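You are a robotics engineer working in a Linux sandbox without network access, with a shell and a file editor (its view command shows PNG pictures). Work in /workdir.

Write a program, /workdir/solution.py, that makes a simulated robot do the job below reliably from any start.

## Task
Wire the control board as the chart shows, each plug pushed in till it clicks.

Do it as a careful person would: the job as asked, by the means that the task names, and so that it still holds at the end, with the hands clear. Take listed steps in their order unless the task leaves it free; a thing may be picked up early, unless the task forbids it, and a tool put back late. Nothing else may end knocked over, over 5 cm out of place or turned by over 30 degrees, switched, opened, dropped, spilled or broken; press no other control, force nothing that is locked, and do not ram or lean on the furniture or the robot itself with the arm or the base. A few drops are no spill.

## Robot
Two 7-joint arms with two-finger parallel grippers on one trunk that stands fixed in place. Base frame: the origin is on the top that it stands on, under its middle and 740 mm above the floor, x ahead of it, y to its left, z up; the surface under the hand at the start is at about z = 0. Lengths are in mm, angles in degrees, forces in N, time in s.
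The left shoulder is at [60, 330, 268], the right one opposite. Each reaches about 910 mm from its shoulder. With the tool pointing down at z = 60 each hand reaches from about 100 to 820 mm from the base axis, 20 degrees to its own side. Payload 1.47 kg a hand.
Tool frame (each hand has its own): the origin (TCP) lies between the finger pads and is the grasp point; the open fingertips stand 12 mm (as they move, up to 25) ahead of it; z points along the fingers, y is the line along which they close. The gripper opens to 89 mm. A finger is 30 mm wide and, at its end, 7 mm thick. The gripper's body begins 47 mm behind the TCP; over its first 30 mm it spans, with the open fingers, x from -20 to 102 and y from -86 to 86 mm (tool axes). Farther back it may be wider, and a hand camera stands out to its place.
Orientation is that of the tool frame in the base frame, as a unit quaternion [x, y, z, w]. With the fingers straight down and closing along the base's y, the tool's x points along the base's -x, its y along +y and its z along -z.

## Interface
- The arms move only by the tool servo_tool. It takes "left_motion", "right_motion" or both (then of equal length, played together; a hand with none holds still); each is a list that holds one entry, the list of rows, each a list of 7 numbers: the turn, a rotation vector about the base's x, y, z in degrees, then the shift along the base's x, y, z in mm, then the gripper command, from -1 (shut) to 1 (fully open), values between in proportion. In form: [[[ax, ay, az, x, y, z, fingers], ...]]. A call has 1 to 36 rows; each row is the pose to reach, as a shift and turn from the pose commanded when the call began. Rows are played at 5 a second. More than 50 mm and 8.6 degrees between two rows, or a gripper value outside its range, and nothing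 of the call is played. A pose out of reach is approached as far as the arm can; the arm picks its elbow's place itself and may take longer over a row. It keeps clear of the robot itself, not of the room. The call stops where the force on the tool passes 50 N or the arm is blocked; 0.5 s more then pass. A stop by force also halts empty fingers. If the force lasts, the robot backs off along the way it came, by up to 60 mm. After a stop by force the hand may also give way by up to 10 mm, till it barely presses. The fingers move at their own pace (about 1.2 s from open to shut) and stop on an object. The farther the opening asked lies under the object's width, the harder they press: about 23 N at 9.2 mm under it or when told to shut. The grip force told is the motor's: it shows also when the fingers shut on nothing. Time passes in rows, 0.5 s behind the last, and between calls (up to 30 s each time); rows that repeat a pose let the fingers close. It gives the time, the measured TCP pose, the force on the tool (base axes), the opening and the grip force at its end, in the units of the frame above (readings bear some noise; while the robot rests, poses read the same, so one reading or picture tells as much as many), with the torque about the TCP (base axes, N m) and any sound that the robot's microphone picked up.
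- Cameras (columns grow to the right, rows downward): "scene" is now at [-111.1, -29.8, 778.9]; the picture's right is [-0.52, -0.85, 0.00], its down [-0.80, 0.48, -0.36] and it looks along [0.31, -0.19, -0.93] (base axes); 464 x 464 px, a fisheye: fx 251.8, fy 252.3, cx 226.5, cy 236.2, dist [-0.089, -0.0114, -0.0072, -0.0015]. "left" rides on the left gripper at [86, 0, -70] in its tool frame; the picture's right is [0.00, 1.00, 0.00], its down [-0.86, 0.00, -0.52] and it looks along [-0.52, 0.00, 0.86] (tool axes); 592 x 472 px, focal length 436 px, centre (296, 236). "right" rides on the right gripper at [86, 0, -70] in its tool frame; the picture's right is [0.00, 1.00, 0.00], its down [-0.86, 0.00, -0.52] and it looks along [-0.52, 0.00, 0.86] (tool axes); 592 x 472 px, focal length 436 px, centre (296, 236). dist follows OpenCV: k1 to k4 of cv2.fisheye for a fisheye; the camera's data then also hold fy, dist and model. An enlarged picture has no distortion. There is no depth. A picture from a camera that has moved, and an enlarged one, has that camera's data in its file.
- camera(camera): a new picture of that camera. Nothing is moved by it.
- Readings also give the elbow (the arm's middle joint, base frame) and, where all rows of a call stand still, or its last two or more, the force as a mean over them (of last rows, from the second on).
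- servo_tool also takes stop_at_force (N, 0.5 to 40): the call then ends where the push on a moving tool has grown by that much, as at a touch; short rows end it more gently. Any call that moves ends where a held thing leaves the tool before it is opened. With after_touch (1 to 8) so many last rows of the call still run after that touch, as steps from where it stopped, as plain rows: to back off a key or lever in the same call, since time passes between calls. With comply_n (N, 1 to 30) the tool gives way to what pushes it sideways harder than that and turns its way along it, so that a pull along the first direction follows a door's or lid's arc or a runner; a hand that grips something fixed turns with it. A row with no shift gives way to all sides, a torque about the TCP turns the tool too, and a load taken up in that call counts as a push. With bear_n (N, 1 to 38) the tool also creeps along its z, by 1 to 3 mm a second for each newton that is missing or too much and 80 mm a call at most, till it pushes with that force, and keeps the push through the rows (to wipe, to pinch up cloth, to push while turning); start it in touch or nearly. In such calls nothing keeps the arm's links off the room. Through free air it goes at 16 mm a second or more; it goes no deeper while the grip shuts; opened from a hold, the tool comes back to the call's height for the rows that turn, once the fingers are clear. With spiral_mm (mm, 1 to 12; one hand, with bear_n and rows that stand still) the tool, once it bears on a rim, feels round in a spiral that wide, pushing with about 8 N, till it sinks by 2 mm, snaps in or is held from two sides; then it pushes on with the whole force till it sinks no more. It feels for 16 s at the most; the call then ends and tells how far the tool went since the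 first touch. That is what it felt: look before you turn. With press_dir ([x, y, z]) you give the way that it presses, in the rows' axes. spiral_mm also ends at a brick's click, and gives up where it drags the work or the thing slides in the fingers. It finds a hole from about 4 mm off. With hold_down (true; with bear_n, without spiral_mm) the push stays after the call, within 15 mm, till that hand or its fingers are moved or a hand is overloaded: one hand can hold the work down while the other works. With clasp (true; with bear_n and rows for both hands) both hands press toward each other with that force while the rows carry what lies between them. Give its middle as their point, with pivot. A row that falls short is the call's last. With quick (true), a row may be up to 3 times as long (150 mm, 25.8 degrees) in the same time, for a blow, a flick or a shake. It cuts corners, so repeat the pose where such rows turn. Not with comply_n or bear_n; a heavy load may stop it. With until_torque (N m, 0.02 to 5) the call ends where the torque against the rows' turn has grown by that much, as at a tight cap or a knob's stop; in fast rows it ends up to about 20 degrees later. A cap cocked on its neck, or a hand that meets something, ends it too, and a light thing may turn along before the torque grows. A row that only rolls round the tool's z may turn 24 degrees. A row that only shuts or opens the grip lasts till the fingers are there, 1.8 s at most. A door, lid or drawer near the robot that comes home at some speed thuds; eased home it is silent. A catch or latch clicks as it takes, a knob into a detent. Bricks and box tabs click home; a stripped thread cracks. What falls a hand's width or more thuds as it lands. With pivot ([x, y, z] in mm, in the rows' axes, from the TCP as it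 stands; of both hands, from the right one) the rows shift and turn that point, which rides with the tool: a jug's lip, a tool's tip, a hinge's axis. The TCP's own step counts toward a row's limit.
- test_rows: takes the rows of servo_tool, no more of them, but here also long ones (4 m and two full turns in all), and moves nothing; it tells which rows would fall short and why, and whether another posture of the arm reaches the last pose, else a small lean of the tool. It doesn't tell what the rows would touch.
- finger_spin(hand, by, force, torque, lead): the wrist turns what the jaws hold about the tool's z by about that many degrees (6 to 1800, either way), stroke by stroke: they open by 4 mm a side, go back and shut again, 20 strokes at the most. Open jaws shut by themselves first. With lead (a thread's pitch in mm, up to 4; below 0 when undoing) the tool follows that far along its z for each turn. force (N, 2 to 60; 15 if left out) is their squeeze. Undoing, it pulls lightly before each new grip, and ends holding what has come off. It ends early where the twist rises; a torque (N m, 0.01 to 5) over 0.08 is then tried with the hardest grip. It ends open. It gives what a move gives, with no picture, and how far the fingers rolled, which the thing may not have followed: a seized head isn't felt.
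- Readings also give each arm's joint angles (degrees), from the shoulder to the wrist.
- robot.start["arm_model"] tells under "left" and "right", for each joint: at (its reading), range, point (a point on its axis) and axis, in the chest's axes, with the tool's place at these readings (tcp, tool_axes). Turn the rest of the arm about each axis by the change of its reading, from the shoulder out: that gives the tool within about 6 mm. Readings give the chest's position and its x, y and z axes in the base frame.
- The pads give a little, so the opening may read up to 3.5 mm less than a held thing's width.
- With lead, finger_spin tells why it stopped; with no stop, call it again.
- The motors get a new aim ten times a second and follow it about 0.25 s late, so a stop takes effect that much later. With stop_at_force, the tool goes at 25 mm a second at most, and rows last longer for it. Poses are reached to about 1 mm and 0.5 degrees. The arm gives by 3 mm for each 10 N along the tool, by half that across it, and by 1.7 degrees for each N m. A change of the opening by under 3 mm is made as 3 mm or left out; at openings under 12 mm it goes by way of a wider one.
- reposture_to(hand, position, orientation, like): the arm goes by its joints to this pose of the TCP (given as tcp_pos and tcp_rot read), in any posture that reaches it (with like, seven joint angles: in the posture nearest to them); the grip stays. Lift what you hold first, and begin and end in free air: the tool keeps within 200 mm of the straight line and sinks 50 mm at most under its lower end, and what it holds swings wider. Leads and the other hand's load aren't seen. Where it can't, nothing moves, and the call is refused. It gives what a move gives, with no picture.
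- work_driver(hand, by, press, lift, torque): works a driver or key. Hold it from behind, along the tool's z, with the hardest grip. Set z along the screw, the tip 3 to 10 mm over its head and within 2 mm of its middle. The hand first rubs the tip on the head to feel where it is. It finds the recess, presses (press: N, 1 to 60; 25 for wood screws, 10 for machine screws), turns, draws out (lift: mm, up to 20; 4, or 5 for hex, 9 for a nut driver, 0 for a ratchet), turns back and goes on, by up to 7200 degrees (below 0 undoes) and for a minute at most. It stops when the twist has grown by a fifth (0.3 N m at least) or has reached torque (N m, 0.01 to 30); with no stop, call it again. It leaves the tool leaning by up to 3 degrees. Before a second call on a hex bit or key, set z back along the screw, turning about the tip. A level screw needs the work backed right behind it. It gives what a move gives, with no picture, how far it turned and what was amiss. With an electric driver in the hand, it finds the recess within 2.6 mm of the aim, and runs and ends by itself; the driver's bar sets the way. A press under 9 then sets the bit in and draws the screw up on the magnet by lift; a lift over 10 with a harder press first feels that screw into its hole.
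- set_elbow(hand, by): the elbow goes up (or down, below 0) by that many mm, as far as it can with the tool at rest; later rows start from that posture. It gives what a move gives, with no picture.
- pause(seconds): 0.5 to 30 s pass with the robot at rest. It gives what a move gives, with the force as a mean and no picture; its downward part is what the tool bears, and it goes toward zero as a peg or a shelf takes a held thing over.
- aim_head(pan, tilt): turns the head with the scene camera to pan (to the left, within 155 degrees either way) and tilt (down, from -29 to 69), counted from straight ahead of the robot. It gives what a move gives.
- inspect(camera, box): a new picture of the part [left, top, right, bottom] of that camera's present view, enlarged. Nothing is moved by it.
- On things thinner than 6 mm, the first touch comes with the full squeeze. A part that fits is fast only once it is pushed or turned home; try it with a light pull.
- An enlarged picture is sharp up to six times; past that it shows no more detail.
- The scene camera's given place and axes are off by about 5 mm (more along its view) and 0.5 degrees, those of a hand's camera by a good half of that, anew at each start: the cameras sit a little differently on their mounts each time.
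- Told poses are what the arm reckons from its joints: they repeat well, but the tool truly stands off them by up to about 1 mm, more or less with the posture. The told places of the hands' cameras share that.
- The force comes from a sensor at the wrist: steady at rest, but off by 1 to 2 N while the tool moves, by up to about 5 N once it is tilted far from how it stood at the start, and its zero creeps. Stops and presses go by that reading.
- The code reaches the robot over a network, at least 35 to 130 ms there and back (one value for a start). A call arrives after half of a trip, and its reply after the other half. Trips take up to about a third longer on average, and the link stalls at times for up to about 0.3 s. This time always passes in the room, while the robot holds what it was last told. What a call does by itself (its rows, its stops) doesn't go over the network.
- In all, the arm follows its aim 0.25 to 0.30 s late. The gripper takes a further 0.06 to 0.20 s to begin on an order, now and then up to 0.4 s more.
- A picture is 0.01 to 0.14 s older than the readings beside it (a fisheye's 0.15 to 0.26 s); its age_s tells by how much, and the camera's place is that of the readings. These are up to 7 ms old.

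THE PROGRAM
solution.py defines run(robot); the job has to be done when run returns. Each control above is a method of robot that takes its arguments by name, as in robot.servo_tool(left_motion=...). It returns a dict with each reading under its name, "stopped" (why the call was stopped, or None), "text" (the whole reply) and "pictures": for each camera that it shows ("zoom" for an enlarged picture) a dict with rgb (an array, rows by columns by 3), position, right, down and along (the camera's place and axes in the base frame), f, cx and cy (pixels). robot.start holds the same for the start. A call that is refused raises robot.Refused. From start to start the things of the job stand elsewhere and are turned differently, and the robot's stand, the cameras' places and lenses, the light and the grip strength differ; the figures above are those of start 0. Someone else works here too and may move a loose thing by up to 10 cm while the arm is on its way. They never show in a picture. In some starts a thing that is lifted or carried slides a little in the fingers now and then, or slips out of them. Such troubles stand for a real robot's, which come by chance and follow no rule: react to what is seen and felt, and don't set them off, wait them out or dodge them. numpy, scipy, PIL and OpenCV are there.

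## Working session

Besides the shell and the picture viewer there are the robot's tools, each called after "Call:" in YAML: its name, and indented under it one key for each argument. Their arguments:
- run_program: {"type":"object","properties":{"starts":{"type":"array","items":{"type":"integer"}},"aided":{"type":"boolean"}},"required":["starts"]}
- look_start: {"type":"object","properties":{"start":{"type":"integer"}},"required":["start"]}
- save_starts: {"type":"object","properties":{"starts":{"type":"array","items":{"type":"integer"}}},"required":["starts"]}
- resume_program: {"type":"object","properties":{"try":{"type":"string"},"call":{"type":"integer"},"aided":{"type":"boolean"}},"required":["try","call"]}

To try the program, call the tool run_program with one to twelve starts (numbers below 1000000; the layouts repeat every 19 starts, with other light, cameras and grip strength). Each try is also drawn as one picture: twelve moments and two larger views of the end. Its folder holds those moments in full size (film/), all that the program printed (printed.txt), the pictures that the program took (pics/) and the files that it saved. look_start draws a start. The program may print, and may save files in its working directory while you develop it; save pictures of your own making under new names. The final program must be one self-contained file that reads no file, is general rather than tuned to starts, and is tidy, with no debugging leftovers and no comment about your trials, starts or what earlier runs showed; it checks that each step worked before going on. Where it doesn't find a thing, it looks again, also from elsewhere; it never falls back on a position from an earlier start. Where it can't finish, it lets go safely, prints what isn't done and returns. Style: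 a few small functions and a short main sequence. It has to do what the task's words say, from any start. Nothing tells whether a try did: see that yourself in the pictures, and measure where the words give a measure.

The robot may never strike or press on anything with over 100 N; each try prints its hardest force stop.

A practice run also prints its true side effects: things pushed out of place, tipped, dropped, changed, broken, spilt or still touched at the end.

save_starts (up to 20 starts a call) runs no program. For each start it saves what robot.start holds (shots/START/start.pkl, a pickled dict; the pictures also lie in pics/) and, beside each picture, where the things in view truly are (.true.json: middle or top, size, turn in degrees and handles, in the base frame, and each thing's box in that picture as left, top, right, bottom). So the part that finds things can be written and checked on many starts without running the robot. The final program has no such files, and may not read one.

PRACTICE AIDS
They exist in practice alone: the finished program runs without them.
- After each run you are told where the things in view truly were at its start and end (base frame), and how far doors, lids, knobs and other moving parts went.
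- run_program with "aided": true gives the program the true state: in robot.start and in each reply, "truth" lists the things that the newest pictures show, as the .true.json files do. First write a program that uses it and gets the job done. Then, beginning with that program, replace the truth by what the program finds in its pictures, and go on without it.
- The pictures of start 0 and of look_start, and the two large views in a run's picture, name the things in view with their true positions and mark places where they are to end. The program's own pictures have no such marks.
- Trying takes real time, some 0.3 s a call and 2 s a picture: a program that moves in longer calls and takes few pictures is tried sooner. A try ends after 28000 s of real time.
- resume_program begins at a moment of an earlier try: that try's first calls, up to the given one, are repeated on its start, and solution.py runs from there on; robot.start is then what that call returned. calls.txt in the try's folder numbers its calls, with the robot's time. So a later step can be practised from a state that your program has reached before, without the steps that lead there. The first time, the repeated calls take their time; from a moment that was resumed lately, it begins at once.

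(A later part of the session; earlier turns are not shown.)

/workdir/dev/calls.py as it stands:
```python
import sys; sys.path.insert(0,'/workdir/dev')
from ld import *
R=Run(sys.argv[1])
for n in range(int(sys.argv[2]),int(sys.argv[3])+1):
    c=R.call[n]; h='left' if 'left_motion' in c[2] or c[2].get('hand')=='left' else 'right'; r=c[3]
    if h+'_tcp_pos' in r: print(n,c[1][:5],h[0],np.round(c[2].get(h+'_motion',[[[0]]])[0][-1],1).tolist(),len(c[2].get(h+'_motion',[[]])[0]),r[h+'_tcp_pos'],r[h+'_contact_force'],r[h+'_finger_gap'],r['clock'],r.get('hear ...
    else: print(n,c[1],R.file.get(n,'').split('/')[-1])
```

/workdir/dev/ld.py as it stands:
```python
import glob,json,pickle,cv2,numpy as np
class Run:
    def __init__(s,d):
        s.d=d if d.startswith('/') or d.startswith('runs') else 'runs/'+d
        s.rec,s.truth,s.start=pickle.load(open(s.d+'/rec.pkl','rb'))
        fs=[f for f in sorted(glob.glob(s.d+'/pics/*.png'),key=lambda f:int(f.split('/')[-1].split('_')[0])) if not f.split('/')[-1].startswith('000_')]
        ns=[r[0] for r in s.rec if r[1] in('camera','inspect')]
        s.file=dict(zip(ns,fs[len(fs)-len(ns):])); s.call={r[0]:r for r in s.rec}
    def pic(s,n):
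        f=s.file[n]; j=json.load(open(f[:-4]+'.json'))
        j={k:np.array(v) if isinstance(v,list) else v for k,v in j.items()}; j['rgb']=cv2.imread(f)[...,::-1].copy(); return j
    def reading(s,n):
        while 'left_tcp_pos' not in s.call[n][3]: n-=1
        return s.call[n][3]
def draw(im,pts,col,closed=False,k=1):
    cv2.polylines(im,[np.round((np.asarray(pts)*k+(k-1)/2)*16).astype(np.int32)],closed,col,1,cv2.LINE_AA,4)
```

```bash
cd /workdir; cat dev/see.py
```

```text
from collections import namedtuple
from functools import lru_cache
from itertools import product

import cv2
import numpy as np
from scipy.ndimage import map_coordinates, uniform_filter1d
from scipy.optimize import least_squares
from scipy.spatial.distance import cdist
from scipy.spatial.transform import Rotation as Rot

# ---------------------------------------------------------------- the board and the leads (mm)

NAMES = ["RADIO NET", "LAMP IN", "CONTROLLER NET", "CONTROLLER LAMP", "CONTROLLER BUS",
         *[f"DRIVER {n} {port}" for n in (1, 2, 3, 4) for port in ("IN", "OUT")], "POWER HUB BUS"]
COLOURS = ["blue", "orange"] * 2 + ["yellow"] * 10
WIRES = [(0, 2), (1, 3), (4, 5), (6, 9), (7, 10), (8, 11), (12, 13)]  # the chart: sockets that a lead joins
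PARTNER = {a: b for wire in WIRES for a, b in (wire, wire[::-1])}
ALONG = np.cumsum([0, 61, 49, 37, 37, 42, 36, 37, 36, 37, 36, 37, 36, 62.0])  # from the first socket
SOCKET_Z = 27.0
FRAME = (10.6, 8.6)                 # half width and height of a socket's coloured frame
HOLE = {"blue": (7.3, 5.4), "orange": (3.8, 3.8), "yellow": (5.9, 3.9)}
BODY = np.array([12.0, 7.0, 6.0])   # half sizes of a plug's body: to the tip, to its left, up
TIP = {"blue": 12.0, "orange": 9.0, "yellow": 8.0}
BOOT = (8.0, 3.9, 2.6)              # its length, and its radius at the body and at the cable
BEVEL = 1.7
CABLE_RADIUS = 2.0
CABLE = 283.0
UNTRACED = 30.0                     # the cost of a pair of plugs with no cable seen between them
MIX = {"blue": (-1, 0, 1), "orange": (1, 0, -1), "yellow": (0, 1, -1)}


def ramp(value, low, high):
    return np.clip((value - low) / (high - low), 0, 1)


def grid(*axes):
    return np.stack(np.meshgrid(*axes, indexing="ij"), -1)


def span(half, step):
    return np.arange(-half, half + step / 2, step)


def turn(yaw, pitch=0.0, roll=0.0):
    """Rotation by yaw to the left, pitch nose up and roll, in degrees."""
    return Rot.from_euler("ZYX", [yaw, -pitch, roll], degrees=True)


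def wrap(angle):
    return (angle + 180) % 360 - 180


def heading(way):
    return np.degrees(np.arctan2(way[1], way[0]))


def resampled(points, count):
    return np.stack([np.interp(np.linspace(0, 1, count), np.linspace(0, 1, len(points)), c) for c in points.T], 1)


# ---------------------------------------------------------------- pictures

class View:
    """A pinhole picture; mount is the camera's offset (mm, degrees) from its told place."""

    def __init__(self, picture, mount=np.zeros(6)):
        self.picture = picture
        axes = np.stack([picture["right"], picture["down"], picture["along"]], 1)
        self.position = picture["position"] + axes @ mount[:3]
        self.axes = axes @ Rot.from_rotvec(mount[3:], degrees=True).as_matrix()
        self.f = picture["f"]
        self.centre = np.array([picture["cx"], picture["cy"]]) - 0.5
        self.maps = {}

    def project(self, points):
        seen = (points - self.position) @ self.axes
        return self.f * seen[..., :2] / seen[..., 2:] + self.centre

    def on_level(self, pixels, z):
        flat = (pixels - self.centre) / self.f
        rays = flat @ self.axes[:, :2].T + self.axes[:, 2]
        return self.position + rays * (z - self.position[2]) / rays[..., 2:]

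    def shows(self, points):
        pixels = self.project(points)
        return np.all((pixels >= 0) & (pixels <= np.array(self.picture["rgb"].shape[1::-1]) - 1), -1)

    def map(self, name):
        if name not in self.maps:
            self.maps[name] = colour_map(self.picture["rgb"], name)
        return self.maps[name]

    def at_pixels(self, name, pixels):
        return map_coordinates(self.map(name), [pixels[..., 1], pixels[..., 0]], order=1)

    def at(self, name, points):
        return self.at_pixels(name, self.project(points))


def table_colour(rgb):
    """The colour of the grey table: the brighter half of a picture's dull pixels."""
    pixels = rgb[::4, ::4].reshape(-1, 3).astype(np.float32)
    top = pixels.max(1)
    dull = pixels[(top - pixels.min(1) <= 0.3 * top) & (top >= np.percentile(top, 30))]
    return np.maximum(np.median(dull if len(dull) else pixels, 0), 20)


def colour_map(rgb, name):
    """Per pixel: how surely it is that colour or "dark" (0 to 1), or a colour's plain strength."""
    if name.startswith("cable "):
        return ramp(cv2.GaussianBlur(colour_map(rgb, name[6:]), (0, 0), 1.5), 0.0, 0.75)
    rgb = cv2.GaussianBlur(rgb.astype(np.float32), (0, 0), 0.7) / table_colour(rgb)
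    r, g, b = np.moveaxis(rgb, -1, 0)
    top = rgb.max(-1)
    if name == "dark":
        return ramp(top, 0.65, 0.35)
    if name == "light":
        return top
    if name == "darkness":
        return -top
    if name.endswith("ness"):
        return rgb @ np.array(MIX[name[:-4]], np.float32)
    top = top + 0.05
    if name == "blue":
        return ramp((b - r) / top, 0.3, 0.55)
    if name == "orange":
        return ramp((r - g) / top, 0.28, 0.42) * ramp((g - b) / top, 0.06, 0.16)
    return ramp((g - b) / top, 0.28, 0.52) * ramp((r - g) / top, 0.42, 0.3)


def overhead(views, step=0.8):
    """Joins views from one place into one that looks straight down; later views cover earlier."""
    x, y, z = views[0].position
    picture = dict(position=views[0].position, right=[0, -1, 0], down=[-1, 0, 0], along=[0, 0, -1],
                   f=z / step, cx=(560 - y) / step, cy=(540 - x) / step)
    size = int(540 / step), int(1060 / step)
    points = View(picture).on_level(grid(*map(np.arange, size))[..., ::-1], 0)
    rgb = np.full((*size, 3), 100, np.float32)
    for view in views:
        pixels, inside = view.project(points).astype(np.float32), view.shows(points)
        source = view.picture["rgb"] * (100 / table_colour(view.picture["rgb"]))
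        rgb[inside] = cv2.remap(source.astype(np.float32), pixels, None, cv2.INTER_LINEAR)[inside]
    return View(dict(picture, rgb=rgb))


# ---------------------------------------------------------------- finding the sockets

def find_board(view):
    """The middles of all sockets, from the row of coloured frames, or None."""
    ring = np.array([[0, y, z] for y, z in ((-8.5, 0), (8.5, 0), (-5, 6.5), (5, 6.5), (-5, -6.5), (5, -6.5))])
    rest = np.array([[0, y, z] for y, z in ((0, 0), (-14.5, 0), (14.5, 0))])
    first = grid(np.arange(330, 530, 1.5), np.arange(120, 520, 2.0), [SOCKET_Z]).reshape(-1, 3)
    score = 0
    for colour, along in zip(COLOURS, ALONG):
        middle = first[:, None] - [0, along, 0]
        score = score + view.at(colour, middle + ring).mean(1) - view.at(colour, middle + rest).mean(1)
    if score.max() < 0.25 * len(ALONG):
        return None
    return first[score.argmax()] - np.outer(ALONG, [0, 1, 0])


def find_socket(view, colour, middle, reach, half_width=13.0):
    """A socket's middle in the plane of the face, and how well its frame matches (-1 to 1)."""
    step = 0.2
    z, y = np.moveaxis(grid(span(11, step), span(half_width, step)), -1, 0)
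    wide, high = HOLE[colour]
    hole = np.hypot(y, z) - wide if colour == "orange" else np.maximum(abs(y) - wide, abs(z) - high)
    frame = np.maximum(abs(y) - FRAME[0], abs(z) - FRAME[1])
    model = (ramp(frame, 0.25, -0.25) - ramp(hole, 0.25, -0.25)).astype(np.float32)
    points = middle + grid([0], span(half_width + reach, step), span(11 + reach, step))[0]
    match = cv2.matchTemplate(view.at(colour + "ness", points).astype(np.float32), model.T.copy(),
                              cv2.TM_CCOEFF_NORMED)
    best = np.array(np.unravel_index(match.argmax(), match.shape))
    found = middle + [0, *(best * step - reach)]
    outline = found + grid([0], [-half_width, half_width], [-FRAME[1], FRAME[1]]).reshape(-1, 3)
    if best.min() == 0 or best.max() >= min(match.shape) - 1 or not view.shows(outline).all():
        return found, 0.0
    return found, float(match.max())


def find_hole(view, colour, middle, reach=4.0):
    """A socket's middle from its dark hole alone, which shows between the fingers, and the match."""
    step = 0.1
    wide, high = HOLE[colour]
    half = min(wide + 1.2, 7.4), high + 1.2
    y, z = np.moveaxis(grid(span(half[0], step), span(half[1], step)), -1, 0)
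    hole = np.hypot(y, z) - wide if colour == "orange" else np.maximum(abs(y) - wide, abs(z) - high)
    points = middle + grid([0], span(half[0] + reach, step), span(half[1] + reach, step))[0]
    match = cv2.matchTemplate(view.at("light", points).astype(np.float32),
                              ramp(hole, -1.2, -0.8).astype(np.float32), cv2.TM_CCOEFF_NORMED)
    best = np.array(np.unravel_index(match.argmax(), match.shape))
    return middle + [0, *(best * step - reach)], float(match.max())


# ---------------------------------------------------------------- finding the plugs

class Plug:
    """A plug's colour and pose: the middle of its body, then yaw, pitch and roll."""

    def __init__(self, colour, pose, score=1.0, socket=None):
        self.colour, self.pose, self.score, self.socket = colour, np.array(pose, float), score, socket
        self.middle, self.yaw = self.pose[:3], self.pose[3]
        self.axes = turn(*self.pose[3:]).as_matrix()
        self.mate, self.course, self.doubt = None, np.zeros((0, 3)), UNTRACED

    def point(self, local):
        return self.middle + np.asarray(local, float) @ self.axes.T

    def body(self):
        """Points (x, y, top, hardness) all over the plug."""
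        return np.insert(self.point(np.r_[grid(span(12, 4), [-7, 0, 7], [6]).reshape(-1, 3),
                                          grid([-20, -16, 16, 20], [-3, 3], [4]).reshape(-1, 3)]), 3, 1, axis=1)

    def points(self):
        """The same with its half of the cable, which is soft but for its first stretch from a socket."""
        half = self.course[:len(self.course) // 2 + 1] + [0, 0, CABLE_RADIUS]
        return np.r_[self.body(), np.c_[half, np.where(half[:, 2] > SOCKET_Z - 1.5, 0.75, 0.25)]]

    def __repr__(self):  # dev
        return f"{self.colour}{np.round(self.pose, 1).tolist()}/{self.score:.2f}"  # dev


def plug_score(view, colour, middles, yaw, tip=True):
    """How much level plugs at these middles show a body, a black boot and a pale tip (1 at best)."""
    def seen(name, *axes):
        return view.at(name, middles[:, None] + turn(yaw).apply(grid(*axes).reshape(-1, 3))).mean(1)
    body = seen(colour, [-10.5, -6, 0, 6, 10], [-5, 0, 5], [3])
    beside = seen(colour, [-8, 0, 8], [-12, 12], [0])
    boot = seen("dark", [-18, -16.5, -15], [-0.8, 0.8], [1.5])
    nose = [17, 18.5], [-1.5, 1.5], [2.5]
    return body - 0.4 * beside + 0.5 * (boot - 1) - 0.3 * tip * (seen(colour, *nose) + seen("dark", *nose))


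def best_plug(views, colour, middles, yaws):
    middles = middles.reshape(-1, 3)
    scores = np.mean([[plug_score(view, colour, middles, yaw) for yaw in yaws] for view in views], 0)
    k, m = np.unravel_index(scores.argmax(), scores.shape)
    return Plug(colour, [*middles[m], wrap(yaws[k]), 0, 0], scores[k, m])


def find_plugs(view, colour, face, known):
    """The plugs of a colour that lie in front of the board's face, besides the known, surest first."""
    places = grid(np.arange(40, face - 8, 2.0), span(540, 2.0), [BODY[2]]).reshape(-1, 3)
    thick = np.mean([view.at(colour, places + [x, y, 0]) for x in (-3, 0, 3) for y in (-3, 0, 3)], 0)
    places, yaws = places[thick > 0.7], np.arange(0, 360, 10)
    scores = np.array([plug_score(view, colour, places, yaw) for yaw in yaws])
    plugs, left = list(known), scores.max(0)
    for k in range(COLOURS.count(colour)):
        if k == len(plugs):
            if left.max(initial=0) < 0.35:
                break
            best = left.argmax()
            plug = best_plug([view], colour, places[best] + grid(span(1.5, 0.75), span(1.5, 0.75), [0]),
                             yaws[scores[:, best].argmax()] + span(8, 2))
            plugs.append(Plug(colour, fit_plug([view], plug, [2, 2, 0.01, 6, 0.01, 0.01]).pose, plug.score))
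        beside = (places - view.on_level(view.project(plugs[k].middle), BODY[2])) @ plugs[k].axes
        left[(abs(beside[:, 0]) < 20) & (abs(beside[:, 1]) < 10.5)] = 0
    return plugs[len(known):]


def plug_at(view, sockets, k):
    """The plug that sticks in a socket, home or not, or None."""
    middles = sockets[k] - np.outer(BODY[0] + np.arange(-1, 14, 0.5), [1, 0, 0])
    scores = plug_score(view, COLOURS[k], middles, 0, tip=False)
    if scores.max() < 0.6:
        return None
    guess = Plug(COLOURS[k], [*middles[scores > scores.max() - 0.03].mean(0), 0, 0, 0])
    return Plug(COLOURS[k], fit_plug([view], guess, [3, 1, 0.01, 1, 0.01, 0.01]).pose, scores.max(), k)


def hull_samples(view, plug, corners):
    """Points along the outline of a convex part, in the plug's frame, with their outward image normals."""
    pixels = view.project(plug.point(corners))
    hull = cv2.convexHull(pixels.astype(np.float32), returnPoints=False)[:, 0]
    points, normals = [], []
    for a, b in zip(hull, np.roll(hull, -1)):
        edge = pixels[b] - pixels[a]
        normal = np.array([edge[1], -edge[0]]) / (np.linalg.norm(edge) + 1e-9)
        normal *= np.sign(normal @ (pixels[a] - pixels.mean(0)))
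        count = max(1, round(np.linalg.norm(corners[b] - corners[a])))
        points += [corners[a] + (k + 0.5) / count * (corners[b] - corners[a]) for k in range(count)]
        normals += [normal] * count
    return np.array(points), np.array(normals)


def ring(x, radius):
    angles = np.radians(np.arange(0, 360, 12))
    return np.c_[np.full(len(angles), x), radius * np.cos(angles), radius * np.sin(angles)]


def outlines(view, plug, held):
    """The plug's edges as seen from behind: what fades across each, points, normals, and their offset."""
    body, body_normals = hull_samples(view, plug, grid(*[[BEVEL - h, h - BEVEL] for h in BODY]).reshape(-1, 3))
    boot, boot_normals = hull_samples(view, plug, np.r_[ring(-BODY[0], BOOT[1]), ring(-BODY[0] - BOOT[0], BOOT[2])])
    cable, cable_normals = hull_samples(view, plug, ring(-BODY[0] - BOOT[0], CABLE_RADIUS))
    ahead = np.diff(view.project(plug.point([[-20, 0, 0], [-12, 0, 0]])), axis=0)[0]
    ahead /= np.linalg.norm(ahead)
    free = np.where(body_normals @ ahead < -0.7, abs(body[:, 1]) > 4, not held or body_normals @ ahead > 0.7)
    side, near = boot_normals @ ahead > -0.5, cable_normals @ ahead > 0.4
    return [(plug.colour + "ness", body[free], body_normals[free], BEVEL),
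            ("darkness", boot[side], boot_normals[side], 0.0),
            ("darkness", cable[near], -cable_normals[near], 0.0)]


def outline_edges(view, plug, reach, held):
    """The plug's edges where the picture really has them, near where its pose predicts them."""
    found, total = [], 0
    for name, local, normals, offset in outlines(view, plug, held):
        points = plug.point(local)
        scale = view.f / ((points - view.position) @ view.axes[:, 2])[:, None]
        steps = span(reach + 0.25, 0.05)
        pixels = view.project(points)[:, None] + (normals * scale)[:, None] * (offset + steps[:, None])
        profile = view.at_pixels(name, pixels)
        drop = uniform_filter1d(profile[:, :-10] - profile[:, 10:], 5)
        best = (drop * (1 - 0.4 * ramp(abs(steps[5:-5]), 0.3, reach))).argmax(1)
        rows = np.arange(len(best))
        clear = (drop[rows, best] > 0.05) & (best > 0) & (best < drop.shape[1] - 1)
        found.append(np.c_[local, normals / scale, pixels[rows, best + 5] - normals * scale * offset][clear])
        total += len(best)
    return np.concatenate(found), total


def fit_plug(views, guess, doubt, held=False):
    """Fits a plug's pose to its edges; doubt is the guess's. The score is the share of edges that fit."""
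    plug = guess
    for reach in (3.0, 2.0, 1.2, 0.7):
        edges, totals = zip(*[outline_edges(view, plug, reach, held) for view in views])

        def misses(pose):
            moved = Plug(guess.colour, pose)
            return np.concatenate([((view.project(moved.point(edge[:, :3])) - edge[:, 5:]) * edge[:, 3:5]).sum(1)
                                   for view, edge in zip(views, edges)])

        def residuals(pose):
            miss = misses(pose) / (0.2 * reach)
            return np.r_[np.sign(miss) * np.sqrt(np.log1p(miss ** 2)), (pose - guess.pose) / doubt]
        pose = least_squares(residuals, plug.pose, x_scale=[1, 1, 1, 4, 4, 4], max_nfev=30).x
        plug = Plug(guess.colour, pose, (abs(misses(pose)) < 0.25).sum() / sum(totals))
    return plug


# ---------------------------------------------------------------- following the cables

def follow_cable(view, plug, ends, step=4.0, beam=600):
    """The cost and the course of the smoothest cable-long way from a plug to each of the ends."""
    def tail(p):
        boot, behind = view.on_level(view.project(p.point([[-20, 0, 0], [-24, 0, 0]])), 2)[:, :2]
        return boot, np.arctan2(*(behind - boot)[::-1])
    goals, goal_angles = map(np.array, zip(*map(tail, ends)))
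    start, angle = tail(plug)
    ways, angles, costs = start[None, None], np.array([angle]), np.zeros(1)
    best = [(np.inf, None)] * len(ends)
    bends = np.radians([-28, -18, -10, -4.5, 0, 4.5, 10, 18, 28])
    for n in range(1, int(1.25 * CABLE / step)):
        angles = (angles[:, None] + bends).ravel()
        parent = np.repeat(np.arange(len(ways)), len(bends))
        heading = np.stack([np.cos(angles), np.sin(angles)], 1)
        places = ways[parent, -1] + step * heading
        on = view.at("cable " + plug.colour, np.c_[places, np.full(len(places), 2)])
        costs = (costs[:, None] + 6 * bends ** 2).ravel() + 2 * (1 - on) ** 2
        order = np.argsort(costs)
        cells = np.round(np.c_[places / 1.8, angles % (2 * np.pi) / 0.18][order]).astype(int)
        keep = order[np.sort(np.unique(cells @ [1000000, 1000, 1], return_index=True)[1])[:beam]]
        ways = np.concatenate([ways[parent[keep]], places[keep, None]], 1)
        angles, costs = angles[keep], costs[keep]
        gap = np.linalg.norm(ways[:, -1, None] - goals, axis=2)
        total = (costs[:, None] + (gap / 3) ** 2 + 8 * (1 + np.cos(angles[:, None] - goal_angles))
                 + ((n * step - CABLE) / 12) ** 2)
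        best = [min(old, (total[k, e], ways[k]), key=lambda item: item[0])
                for e, (old, k) in enumerate(zip(best, total.argmin(0)))]
    return best


def best_matching(costs, rest):
    """The cheapest way to pair off the indices in rest; of an odd number, one is left over."""
    if len(rest) < 2:
        return 0.0, []
    options = [best_matching(costs, rest[1:])] if len(rest) % 2 else []
    for other in rest[1:]:
        cost, pairs = best_matching(costs, [k for k in rest[1:] if k != other])
        options.append((cost + costs[rest[0], other], pairs + [(rest[0], other)]))
    return min(options)


def draped(flat, plug, mate):
    """A cable's course with its height: it sinks from each plug to the table."""
    way = np.linspace(0, CABLE, len(flat))
    z = sum((p.middle[2] - CABLE_RADIUS) * (1 + np.cos(np.pi * ramp(length, 0, 5.5 * p.middle[2]))) / 2
            for p, length in ((plug, way), (mate, way[::-1])))
    return np.c_[flat, CABLE_RADIUS + z]


def join(plug, mate, course):
    plug.mate, plug.course, mate.mate, mate.course = mate, course, plug, course[::-1]


def paired_before(plug, mate, earlier):
    """Whether two plugs were put in as one lead, or were seen as one and have not moved since."""
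    if plug.socket is not None and mate.socket is not None:
        return PARTNER[plug.socket] == mate.socket
    return any(p.mate and np.linalg.norm([p.middle - plug.middle, p.mate.middle - mate.middle]) < 5 for p in earlier)


def pair_plugs(view, plugs, earlier):
    """Gives each plug its mate and the course of their cable from its own end."""
    ways = [follow_cable(view, plug, plugs) for plug in plugs]
    seen = np.array([[cost for cost, _ in row] for row in ways])
    costs = np.minimum(np.minimum(seen, seen.T), UNTRACED)
    known = np.array([[paired_before(plug, mate, earlier) for mate in plugs] for plug in plugs])
    for a, b in best_matching(costs - 14 * known, list(range(len(plugs))))[1]:
        flat = ways[a][b][1] if seen[a, b] < seen[b, a] else ways[b][a][1][::-1]
        sight = view.project(np.insert(flat, 2, CABLE_RADIUS, axis=1))
        join(plugs[a], plugs[b], view.on_level(sight, draped(flat, plugs[a], plugs[b])[:, 2:]))
        plugs[a].doubt = plugs[b].doubt = costs[a, b]
```

```bash
cd /workdir; grep -v -E "^\S+\s+(close|down|shut|held|expect)" runs/017_start27/log.txt | cut -c1-260 | head -150
```

```text
  28 calib left 17 0.36 [ -0.4  -1.1  -2.1   0.5   0.2  -0.1 401.8 293. ]
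  42 calib right 21 0.2 [ -2.3  -0.4  -8.9  -0.4  -0.1  -0.  400.5 290.2]
  42 MOUNTS [[-0.429, -1.06, -2.143, 0.511, 0.214, -0.08], [-2.287, -0.425, -8.878, -0.442, -0.091, -0.02]] [1.335, 0.749, -10.998, -0.081, -0.073, 0.679] [[401.84, 292.97, 27.0], [399.74, -252.79, 27.0]]
  47 survey
  47   seen (292,258,29)-(274,296,29)/14 (272,150,0)-(276,190,0)/4 (313,-50,13)-(324,-91,14)/4 (316,-14,-1)-(317,28,0)/4 (294,-294,27)-(274,-257,27)/4 (253,-134,17)-(266,-174,17)/4 (334,94,2)-(333,136,2)/4 [] 14
  47   options [(21.0, -295, 13), (21.0, 94, 5), (22.1, -50, 8), (27.7, -14, 7)]
  47   expect [367.2, -193.7, 6.0, 16.6, 0.0, 0.0]/1.00
  47 JOB yellow[294.3, -294.8, 6.0, 28.0, 0.0, 0.0]/0.98 -> 13 cost 0.0 back 7
  54   close yellow[294.3, -294.8, 6.0, 28.0, 0.0, 0.0]/0.98 1.0 yellow[295.4, -294.2, 6.6, 28.0, -0.2, 1.8]/0.77
  56   down [ 289.4 -297.7   26.3] [-0.1 -0.1  0. ]
  58   shut [ 289.5 -297.8   26.3] [-0.1 -0.2  0.1] 14.0
  63   held yellow[7.0, 0.3, -19.7, 0.0, -0.0, 0.0]/0.77 d [ 0.2 -1.7 -0.1  0.1  0.6 -0. ] 1.0 hole [ 0.  -0.2] 0.88
  69     push 1.2/7,-1,1 3.2/10,-1,3 4.0/14,-0,4 8.0/12,-1,4 CLICK
  79 survey
  79   seen (292,258,29)-(274,296,29)/14 (272,150,0)-(276,190,0)/4 13-(363,-196,15)/5 (313,-50,15)-(324,-91,14)/4 (316,-14,-1)-(317,28,0)/4 (253,-134,17)-(266,-174,17)/4 (334,94,2)-(333,136,2)/4 [] 14
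  79 JOB yellow[363.7, -196.7, 6.0, 16.0, 0.0, 0.0]/0.98 -> 12 cost 0.0 back 7
  86   close yellow[363.7, -196.7, 6.0, 16.0, 0.0, 0.0]/0.98 1.0 yellow[364.3, -196.5, 6.5, 16.0, -0.1, 0.9]/0.95
  88   down [ 358.5 -198.1   25.9] [ 0.  -0.1  0. ]
  90   shut [ 358.4 -198.1   25.9] [-0.1 -0.1  0. ] 14.0
  95   held yellow[6.1, -0.0, -19.4, 0.0, -0.2, 0.0]/0.95 d [ 0.2 -1.3 -0.4  0.   0.4  0. ] 1.0 hole [ 0.1 -0.3] 0.89
 104     push 1.0/6,-1,-1 3.2/11,-1,4 3.8/14,-1,5 7.8/12,-1,4 CLICK
 114 survey
 114   seen (292,258,29)-(274,296,29)/14 (272,150,0)-(276,190,0)/4 13-12/7 (316,-14,-1)-(317,28,0)/4 (313,-50,14)-(324,-91,14)/4 (253,-134,16)-(266,-174,17)/4 (334,94,2)-(333,136,2)/3 [] 14
 114   options [(24.1, 94, 5), (24.6, -50, 8), (32.1, -14, 7), (33.2, 29, 7)]
 114   expect [360.1, 147.6, 6.0, 25.4, 0.0, 0.0]/1.00
 114 JOB yellow[335.0, 94.5, 6.0, 2.9, 0.0, 0.0]/0.98 -> 5 cost 0.0 back 7
 121   close yellow[335.0, 94.5, 6.0, 2.9, 0.0, 0.0]/0.98 1.0 yellow[335.1, 94.8, 5.8, 2.2, 0.2, -0.2]/0.89
 123   down [328.   94.4  25.7] [ 0.   0.2 -0.4]
 125   shut [328.   94.4  25.7] [-0.2  0.4 -0.2] 14.0
 130   held yellow[7.1, 0.2, -19.9, 0.0, 0.2, 0.0]/0.89 d [-0.2  0.   0.8  0.  -0.3  0. ] 1.0 hole [-0.1 -0.1] 0.92
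 136     push 1.5/5,0,2 2.5/10,1,3 4.2/14,2,4 8.1/12,1,4 CLICK
 146 survey
 146   seen (274,296,29)-(292,257,29)/14 (272,150,0)-(277,190,0)/4 13-12/8 5-(347,141,28)/5 (325,-91,13)-(313,-50,13)/4 (254,-134,16)-(266,-174,17)/4 (316,-13,-2)-(317,28,0)/4 [] 14
 146 JOB yellow[347.9, 141.8, 6.0, 28.9, 0.0, -0.0]/0.97 -> 4 cost 0.0 back 7
 153   close yellow[347.9, 141.8, 6.0, 28.9, 0.0, -0.0]/0.97 0.96 yellow[347.9, 142.3, 5.6, 29.8, 0.7, 0.9]/0.85
 155   down [341.6 138.9  25.8] [-0.3  0.1  0.3]
 157   shut [341.6 138.9  25.8] [0.1 0.  0.3] 14.0
 162   held yellow[7.2, -0.1, -20.2, 0.0, 0.6, 0.0]/0.85 d [-1.1  0.2  1.1  0.1 -0.5  0. ] 1.0 hole [-0.6 -0.3] 0.92
 168     push 0.9/6,1,2 2.9/11,1,4 3.6/14,1,4 7.4/11,2,3 CLICK
 178 survey
 178   seen (274,296,29)-(292,258,29)/13 (272,150,0)-(276,190,0)/3 13-12/8 5-4/7 (316,-14,-1)-(317,28,0)/4 (313,-50,13)-(324,-91,14)/4 (253,-134,17)-(266,-174,17)/4 [] 14
 178   options [(27.5, -50, 8), (28.2, 151, 3), (34.7, 29, 7), (36.1, -50, 7)]
 178   expect [374.6, -103.3, 6.0, -10.3, 0.0, 0.0]/1.00
 178 JOB yellow[313.7, -50.5, 6.0, 13.7, 0.0, -0.0]/0.99 -> 8 cost 0.0 back 7
 185   close yellow[313.7, -50.5, 6.0, 13.7, 0.0, -0.0]/0.99 1.0 yellow[314.3, -50.9, 5.7, 15.6, 0.0, 0.4]/0.84
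 187   down [307.4 -52.8  25.8] [-0.1 -0.1 -0.1]
 189   shut [307.4 -52.7  25.9] [0.1 0.1 0. ] 14.0
 194   held yellow[7.1, -0.0, -20.2, 0.0, -0.2, 0.0]/0.84 d [ 0.  -1.2  0.2 -0.   0.5  0. ] 1.0 hole [ 0.1 -0.5] 0.93
 201     push 1.3/5,-1,-0 1.8/9,-1,1 3.7/12,0,2 8.1/10,-0,3 CLICK
 211 survey
 211   seen (292,257,29)-(274,296,29)/14 (272,150,0)-(277,191,0)/3 13-12/8 5-4/7 8-(363,-102,-16)/5 (316,-13,-3)-(317,28,0)/5 (254,-134,16)-(266,-174,17)/4 [] 14
 211 JOB yellow[363.6, -102.9, 6.0, -16.3, 0.0, 0.0]/0.99 -> 11 cost 0.0 back 7
 218   close yellow[363.6, -102.9, 6.0, -16.3, 0.0, 0.0]/0.99 1.0 yellow[363.7, -103.8, 5.7, -16.2, 0.3, 1.3]/0.86
 220   down [ 356.8 -102.4   25.9] [0.2 0.  0.2]
 222   shut [ 356.8 -102.4   26. ] [0.2 0.1 0.4] 14.0
 227   held yellow[7.1, 0.6, -20.3, 0.0, 0.6, 0.0]/0.86 d [-0.4 -2.3  0.9  0.   0.1  0. ] 1.0 hole [-0.3 -0.4] 0.87
 236     push 1.1/7,-1,2 2.9/10,-1,3 3.7/13,-1,4 7.7/12,-1,3 CLICK
 246 survey
 246   seen (274,296,29)-(292,258,29)/13 (272,150,0)-(276,190,0)/3 13-12/8 5-4/7 8-11/5 (316,-14,-1)-(317,28,0)/4 (266,-174,17)-(253,-134,17)/4 [] 14
 246   options [(23.3, -14, 9), (24.0, 151, 3), (32.3, -14, 10), (35.0, 191, 1)]
 246   expect [337.1, 32.3, 6.0, 45.0, 0.0, 0.0]/1.00
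 246 JOB yellow[316.1, -14.1, 6.0, -1.6, 0.0, 0.0]/0.99 -> 9 cost 0.0 back 7
 253   close yellow[316.1, -14.1, 6.0, -1.6, 0.0, 0.0]/0.99 1.0 yellow[316.8, -15.2, 5.9, -1.8, -0.0, 0.2]/0.97
 255   down [310.3 -15.   26.3] [ 0.   0.1 -0.1]
 257   shut [310.3 -15.   26.3] [0.2 0.1 0.2] 14.0
 262   held yellow[6.5, 0.2, -20.4, 0.0, 0.1, 0.0]/0.97 d [-0.6 -1.8 -0.1 -0.   0.2  0. ] 1.0 hole [-0.2 -0.5] 0.91
 268     push 1.2/6,0,0 2.8/9,-0,1 4.3/14,-1,2 8.0/12,-1,1 CLICK
 278 survey
 278   seen (292,258,29)-(274,296,29)/14 (272,150,0)-(276,190,0)/4 13-12/8 5-4/7 8-11/6 9-(328,26,44)/4 (266,-175,17)-(253,-134,17)/4 [] 14
 278 JOB yellow[328.2, 26.2, 6.0, 44.9, 0.0, -0.0]/0.98 -> 6 cost 0.0 back 7
 285   close yellow[328.2, 26.2, 6.0, 44.9, 0.0, -0.0]/0.98 0.97 yellow[328.1, 27.3, 5.9, 45.3, 0.3, 0.7]/0.87
 287   down [323.   22.3  25.8] [ 0.  -0.1 -0.2]
 289   shut [323.   22.3  25.8] [ 0.  -0.1 -0.3] 14.0
 294   held yellow[7.1, -0.0, -19.9, 0.0, 0.2, 0.0]/0.87 d [-0.4  0.3  0.8  0.   0.2  0. ] 1.0 hole [-0.2 -0.1] 0.92
 301     push 1.6/6,0,2 2.3/9,1,4 4.3/14,2,5 8.4/12,1,4 CLICK
 311 survey
 311   seen (292,257,29)-(274,296,29)/14 (272,150,0)-(276,190,0)/3 13-12/8 5-4/7 8-11/6 9-6/5 (266,-174,17)-(253,-134,17)/4 [] 14
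 311   options [(24.7, 151, 3), (27.1, -135, 7), (36.1, 191, 1), (39.4, 296, 0)]
 311   expect [362.4, 224.9, 6.0, 26.7, 0.0, 0.0]/1.00
 311 JOB orange[272.4, 151.0, 6.0, 0.5, 0.0, 0.0]/1.00 -> 3 cost 0.0 back 7
 318   close orange[272.4, 151.0, 6.0, 0.5, 0.0, 0.0]/1.00 1.0 orange[273.8, 150.9, 6.2, 0.4, 0.6, 1.4]/0.84
 320   down [267.1 151.3  26.5] [ 0.  -0.2 -0.4]
 322   shut [267.1 151.3  26.5] [-0.3 -0.2 -0.1] 14.0
 327   held orange[6.7, -0.3, -20.2, 0.0, 0.9, 0.0]/0.84 d [-0.9  0.3  1.1  0.  -0.9  0. ] 1.0 hole [-0.6 -0.3] 0.84
 336     push 1.1/7,0,3 3.0/9,1,3 3.8/13,1,5 8.2/11,1,3 CLICK
 346 survey
 346   seen (292,258,29)-(274,296,29)/3 3-(343,226,32)/4 13-12/8 5-4/18 8-11/5 9-6/5 (266,-175,17)-(253,-134,17)/4 [] 14
 346 JOB orange[343.5, 226.0, 6.0, 32.1, 0.0, -0.0]/1.00 -> 1 cost 0.0 back 7
 353   close orange[343.5, 226.0, 6.0, 32.1, 0.0, -0.0]/1.00 1.0 orange[343.2, 225.7, 6.4, 33.2, 0.4, 0.9]/0.83
 355   down [337.6 222.   25.8] [-0.5  0.2  0.1]
 357   shut [337.6 222.   25.8] [-0.2  0.2  0.4] 14.0
 362   held orange[6.8, 0.0, -19.4, 0.0, 0.6, 0.0]/0.83 d [-0.6  0.1  0.6  0.  -0.3 -0. ] 1.0 hole [-0.7 -0.8] 0.82
 367     push -0.1/10,1,7 2.8/10,1,6 7.3/7,0,5 CLICK
 377 survey
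 377   seen (292,258,29)-(274,296,29)/3 3-1/7 13-12/8 5-4/8 8-11/6 9-6/6 (266,-174,17)-(253,-134,17)/4 [] 14
 377   options [(17.4, 258, 2), (19.1, -135, 7), (27.3, 258, 0), (34.9, -175, 10)]
 377   expect [297.5, 308.1, 6.0, 65.6, 0.0, 0.0]/1.00
 377 JOB blue[292.7, 258.1, 6.0, 29.9, 0.0, 0.0]/1.00 -> 2 cost 0.0 back 7
 384   close blue[292.7, 258.1, 6.0, 29.9, 0.0, 0.0]/1.00 1.0 blue[293.3, 257.5, 6.9, 29.3, -0.1, 0.8]/0.70
 386   down [287.3 253.4  26.6] [ 0.1  0.1 -0.3]
 388   shut [287.2 253.4  26.5] [ 0.1  0.  -0.4] 14.0
 393   held blue[7.4, 0.6, -19.5, 0.0, 0.1, 0.0]/0.70 d [-1.2 -0.3  0.8  0.   0.   0. ] 1.0 hole [-0.8 -0.4] 0.96
 400     push 1.9/4,0,1 4.7/6,0,2 5.8/9,0,3 6.5/13,1,4 11.1/12,0,5 CLICK
 410 survey
 410   seen 2-(286,298,65)/5 3-1/12 13-12/8 5-4/7 8-11/6 9-6/5 (266,-175,17)-(253,-134,17)/4 [] 14
 410 JOB blue[286.1, 298.4, 6.0, 66.0, 0.0, -0.0]/1.00 -> 0 cost 0.0 back 7
 417   close blue[286.1, 298.4, 6.0, 66.0, 0.0, -0.0]/1.00 1.0 blue[286.3, 297.5, 7.3, 66.4, -0.0, 0.2]/0.89
 419   down [283.1 290.7  26.3] [ 0.1 -0.4  0.2]
 421   shut [283.2 290.7  26.4] [0. 0. 0.] 14.0
 426   held blue[7.5, -0.2, -19.1, 0.0, -0.0, 0.0]/0.89 d [-1.3  0.4  0.6  0.   0.1 -0. ] 1.0 hole [-1.9 -1.1] 0.95
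 432     push -0.7/12,-2,7 3.8/8,-2,5 4.8/12,-1,6 9.6/10,-1,6 CLICK
 442 survey
 442   seen 2-0/6 3-1/9 13-12/8 5-4/7 8-11/5 9-6/5 (266,-174,17)-(253,-134,17)/4 [] 14
 442   options [(14.8, -135, 7), (33.6, -175, 10), (35.1, -135, 10), (40.0, -175, 7)]
 442   expect [313.1, -145.7, 6.0, -59.6, 0.0, 0.0]/1.00
 442 JOB yellow[253.9, -134.5, 6.0, 17.3, -0.0, -0.0]/0.99 -> 7 cost 0.3 back 10
 449   close yellow[253.9, -134.5, 6.0, 17.3, -0.0, -0.0]/0.99 0.86 yellow[254.9, -134.8, 6.3, 17.6, -0.0, -0.1]/0.87
 451   down [ 244.5 -137.7   26.5] [-0.1 -0.2  0. ]
 453   shut [ 244.5 -137.6   26.5] [-0.1 -0.2  0.2] 14.0
      !! 455 servo_tool []  pop
 458   held yellow[10.7, -0.4, -20.3, 0.0, -0.2, 0.0]/0.87 d [ 0.5 -0.8  0.2  0.   0.7 -0. ] 1.0 hole [0.3 0. ] 0.91
 466     push 1.4/6,-1,-0 2.0/13,-3,4 4.1/14,-3,3 8.1/12,-2,3 CLICK
 476 survey
 476   seen 2-0/6 3-1/9 13-12/8 5-4/7 8-(347,-104,-137)/6 9-6/7 7-(307,-157,-63)/2 [] 14
 476 JOB yellow[347.8, -104.4, 6.0, -137.0, -0.0, -0.0]/0.79 -> 11 cost 28.5 back 7
 476   tug (43.7, 36.0, yellow[341.8, -121.4, 6.0, -126.8, 0.0, 0.0]/1.00, Tug(grip=array([347.3,  18.9,   2. ]), yaw=0.7011036573451686, shift=array([-25.8, -15.3,   0. ]), twist=0, aloft=False))
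      !! 479 servo_tool [] stopped in row 8 (left hand): the force on the tool changed by as much as was asked; the commanded p None
 479   down [347.6  19.1  36.7] [-1.9  2.2  2.6]
 479 SETBACK the fingers met something
 487 survey
 487   seen 2-0/6 3-1/9 13-12/8 5-4/7 8-(369,-84,58)/27 9-6/7 7-(307,-157,-63)/3 [yellow[381.9, 27.5, 27.0, 5.5, 0.0, -0.0]/0.65, yellow[369.5, -84.8, 6.0, 58.0, -0.0, -0.0]/0.48] 14
 487 JOB yellow[381.9, 27.5, 27.0, 5.5, 0.0, -0.0]/0.65 -> 6 cost 0.0 back 7
 494   close yellow[381.9, 27.5, 27.0, 5.5, 0.0, -0.0]/0.65 0.76 yellow[384.2, 28.9, 23.8, 6.3, 7.5, 0.1]/0.82
 496   down [378.4  28.4  44. ] [0.  0.3 0.2]
 498   shut [378.2  28.   44. ] [ 0.6 -2.3  0.5] 14.0
      !! 499 servo_tool []  pop
 504   held yellow[6.1, 0.4, -20.2, 0.0, 7.5, 0.0]/0.82 d [-0.4 -0.   1.6 -0.  -0.8  0. ] 1.0 hole [-0.3 -0.2] 0.94
 510     push 1.6/6,0,1 3.3/10,1,2 4.4/14,4,4 8.1/12,3,3 CLICK
 520 survey
 520   seen 2-0/6 3-1/9 13-12/8 5-4/8 8-(352,-109,-130)/6 9-6/7 7-(307,-157,-63)/2 [] 14
 520 JOB yellow[352.4, -109.6, 6.0, -130.6, 0.0, -0.0]/0.78 -> 11 cost 19.9 back 7
 520   tug (40.3, 32.5, yellow[350.4, -128.2, 6.0, -121.6, 0.0, 0.0]/1.00, Tug(grip=array([333.1,  12.9,   2. ]), yaw=14.598615649755711, shift=array([-21.4, -21.1,   0. ]), twist=0, aloft=False))
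 523   down [332.8  12.3  27.6] [-0.5 -1.2  5.6]
 526   shut [332.8  12.4  29.3] [ 0.  -0.3  0.9] 0.0
 526 SETBACK the fingers did not shut on it
 535 survey
 535   seen 2-0/5 3-1/9 13-12/8 5-4/7 8-(372,-44,173)/30 9-6/7 7-(307,-157,-63)/3 [yellow[372.8, -44.2, 6.0, 173.6, 0.0, -0.0]/0.38] 14
 535 JOB yellow[372.8, -44.2, 6.0, 173.6, 0.0, -0.0]/0.38 -> 11 cost 42.0 back 7
 535   tug (78.6, 59.5, yellow[320.9, -28.9, 6.0, 173.5, 0.0, 0.0]/1.00, Tug(grip=array([336.4, -55.3,   2. ]), yaw=11.743114881480121, shift=array([-52.2,  17.2,   0. ]), twist=0, aloft=False))
      !! 538 servo_tool [] stopped in row 9 (right hand): the force on the tool changed by as much as was asked; the commanded  None
```

```bash
cd /workdir; python3 dev/sv.py runs/017_start27 2 "(60,440,-340,160)" 1.6 47 442 476 520; python3 dev/calls.py runs/017_start27 449 470 | cut -c1-250
```

```text
449 inspect 490_zoom.png
450 servo r [0.0, 0.0, 0.3, -1.9, -1.1, -36.0, -0.6] 3 [244.2, -137.7, 65.0] [-0.3, 0.5, 0.4] 21.3 588.5  
451 servo r [0.0, 0.0, 0.0, 0.0, 0.0, -38.8, -0.6] 9 [244.5, -137.7, 26.5] [-0.4, 0.3, 0.4] 21.3 590.9  
452 servo r [0.0, 0.0, 0.0, 0.0, 0.0, 0.0, -1.0] 1 [244.5, -137.6, 26.5] [-0.5, 0.3, 0.6] 14.0 592.3  
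453 servo r [0.0, 0.0, 0.0, 0.0, 0.0, 0.0, -1.0] 2 [244.5, -137.6, 26.5] [-0.4, 0.3, 0.6] 14.0 593.3  
454 servo r [0.0, 0.0, 0.0, 0.0, 0.0, 38.8, -1.0] 8 [244.9, -137.4, 65.1] [-0.3, 0.3, 0.1] 14.0 595.5  
455 servo r [0.0, -0.2, -17.6, 104.0, 129.5, 0.0, -1.0] 34 [348.3, -7.7, 64.6] [-0.4, 0.0, 0.2] 14.0 602.8 pop 
456 servo r [0.0, 0.0, 0.0, 0.0, 0.0, -16.5, -1.0] 4 [349.0, -7.8, 48.2] [-0.4, -0.1, 0.3] 14.0 604.2  
457 servo r [0.0, 0.0, 0.0, 2.0, 0.0, 0.0, -1.0] 4 [350.9, -7.9, 48.0] [-0.6, 0.0, 0.3] 14.0 605.6  
458 inspect 500_zoom.png
459 servo r [0.0, 0.7, 0.0, 7.7, 1.1, -0.1, -1.0] 1 [358.1, -6.5, 47.9] [-0.7, 0.1, 0.3] 14.0 606.5  
460 servo r [0.0, 0.0, 0.0, 7.0, 0.0, 0.0, -1.0] 3 [365.6, -6.4, 47.9] [-0.8, 0.2, 0.3] 14.0 607.7  
461 servo r [0.0, 0.0, 0.0, 0.3, -0.5, 0.4, -1.0] 2 [365.3, -7.6, 48.9] [-0.7, 0.1, 0.3] 14.0 608.7  
462 servo r [0.0, 0.0, 0.0, 0.5, 0.3, -0.3, -1.0] 2 [366.3, -7.6, 48.7] [-0.7, 0.1, 0.2] 14.0 609.7  
463 servo r [0.0, 0.0, 0.0, 6.7, 0.0, 0.0, -1.0] 6 [370.4, -6.3, 47.7] [-6.7, -1.0, -0.2] 14.0 611.5  
464 servo r [0.0, 0.0, 0.0, 3.0, 0.0, 0.0, -1.0] 3 [371.0, -6.9, 48.1] [-13.8, -3.1, 3.7] 14.0 612.7  
465 servo r [0.0, 0.0, 0.0, 3.0, 0.0, 0.0, -1.0] 3 [373.1, -6.8, 48.1] [-14.2, -2.7, 3.6] 14.0 613.9  
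466 servo r [0.0, 0.0, 0.0, 3.0, 0.0, 0.0, -1.0] 3 [377.1, -7.0, 47.8] [-12.4, -2.4, 3.1] 14.0 615.0 snap 
467 servo r [0.0, 0.0, 0.0, -4.9, 0.0, 0.0, -1.0] 3 [376.9, -7.0, 47.6] [-0.7, 0.5, -2.9] 14.0 616.2  
468 servo r [0.0, 0.0, 0.0, 0.0, 0.0, 0.0, -0.5] 1 [377.0, -7.0, 48.7] [-1.1, -0.3, 0.2] 20.7 617.2  
469 servo r [0.0, 0.0, 0.0, 0.0, 0.0, 81.5, -0.5] 17 [376.9, -7.5, 129.3] [-0.9, -0.1, -0.4] 20.7 621.2  
470 servo r [0.0, -0.5, 0.0, 4.3, -273.6, 150.0, -0.5] 8 [381.4, -281.3, 280.1] [-0.3, 0.0, 0.4] 21.3 623.4  
```

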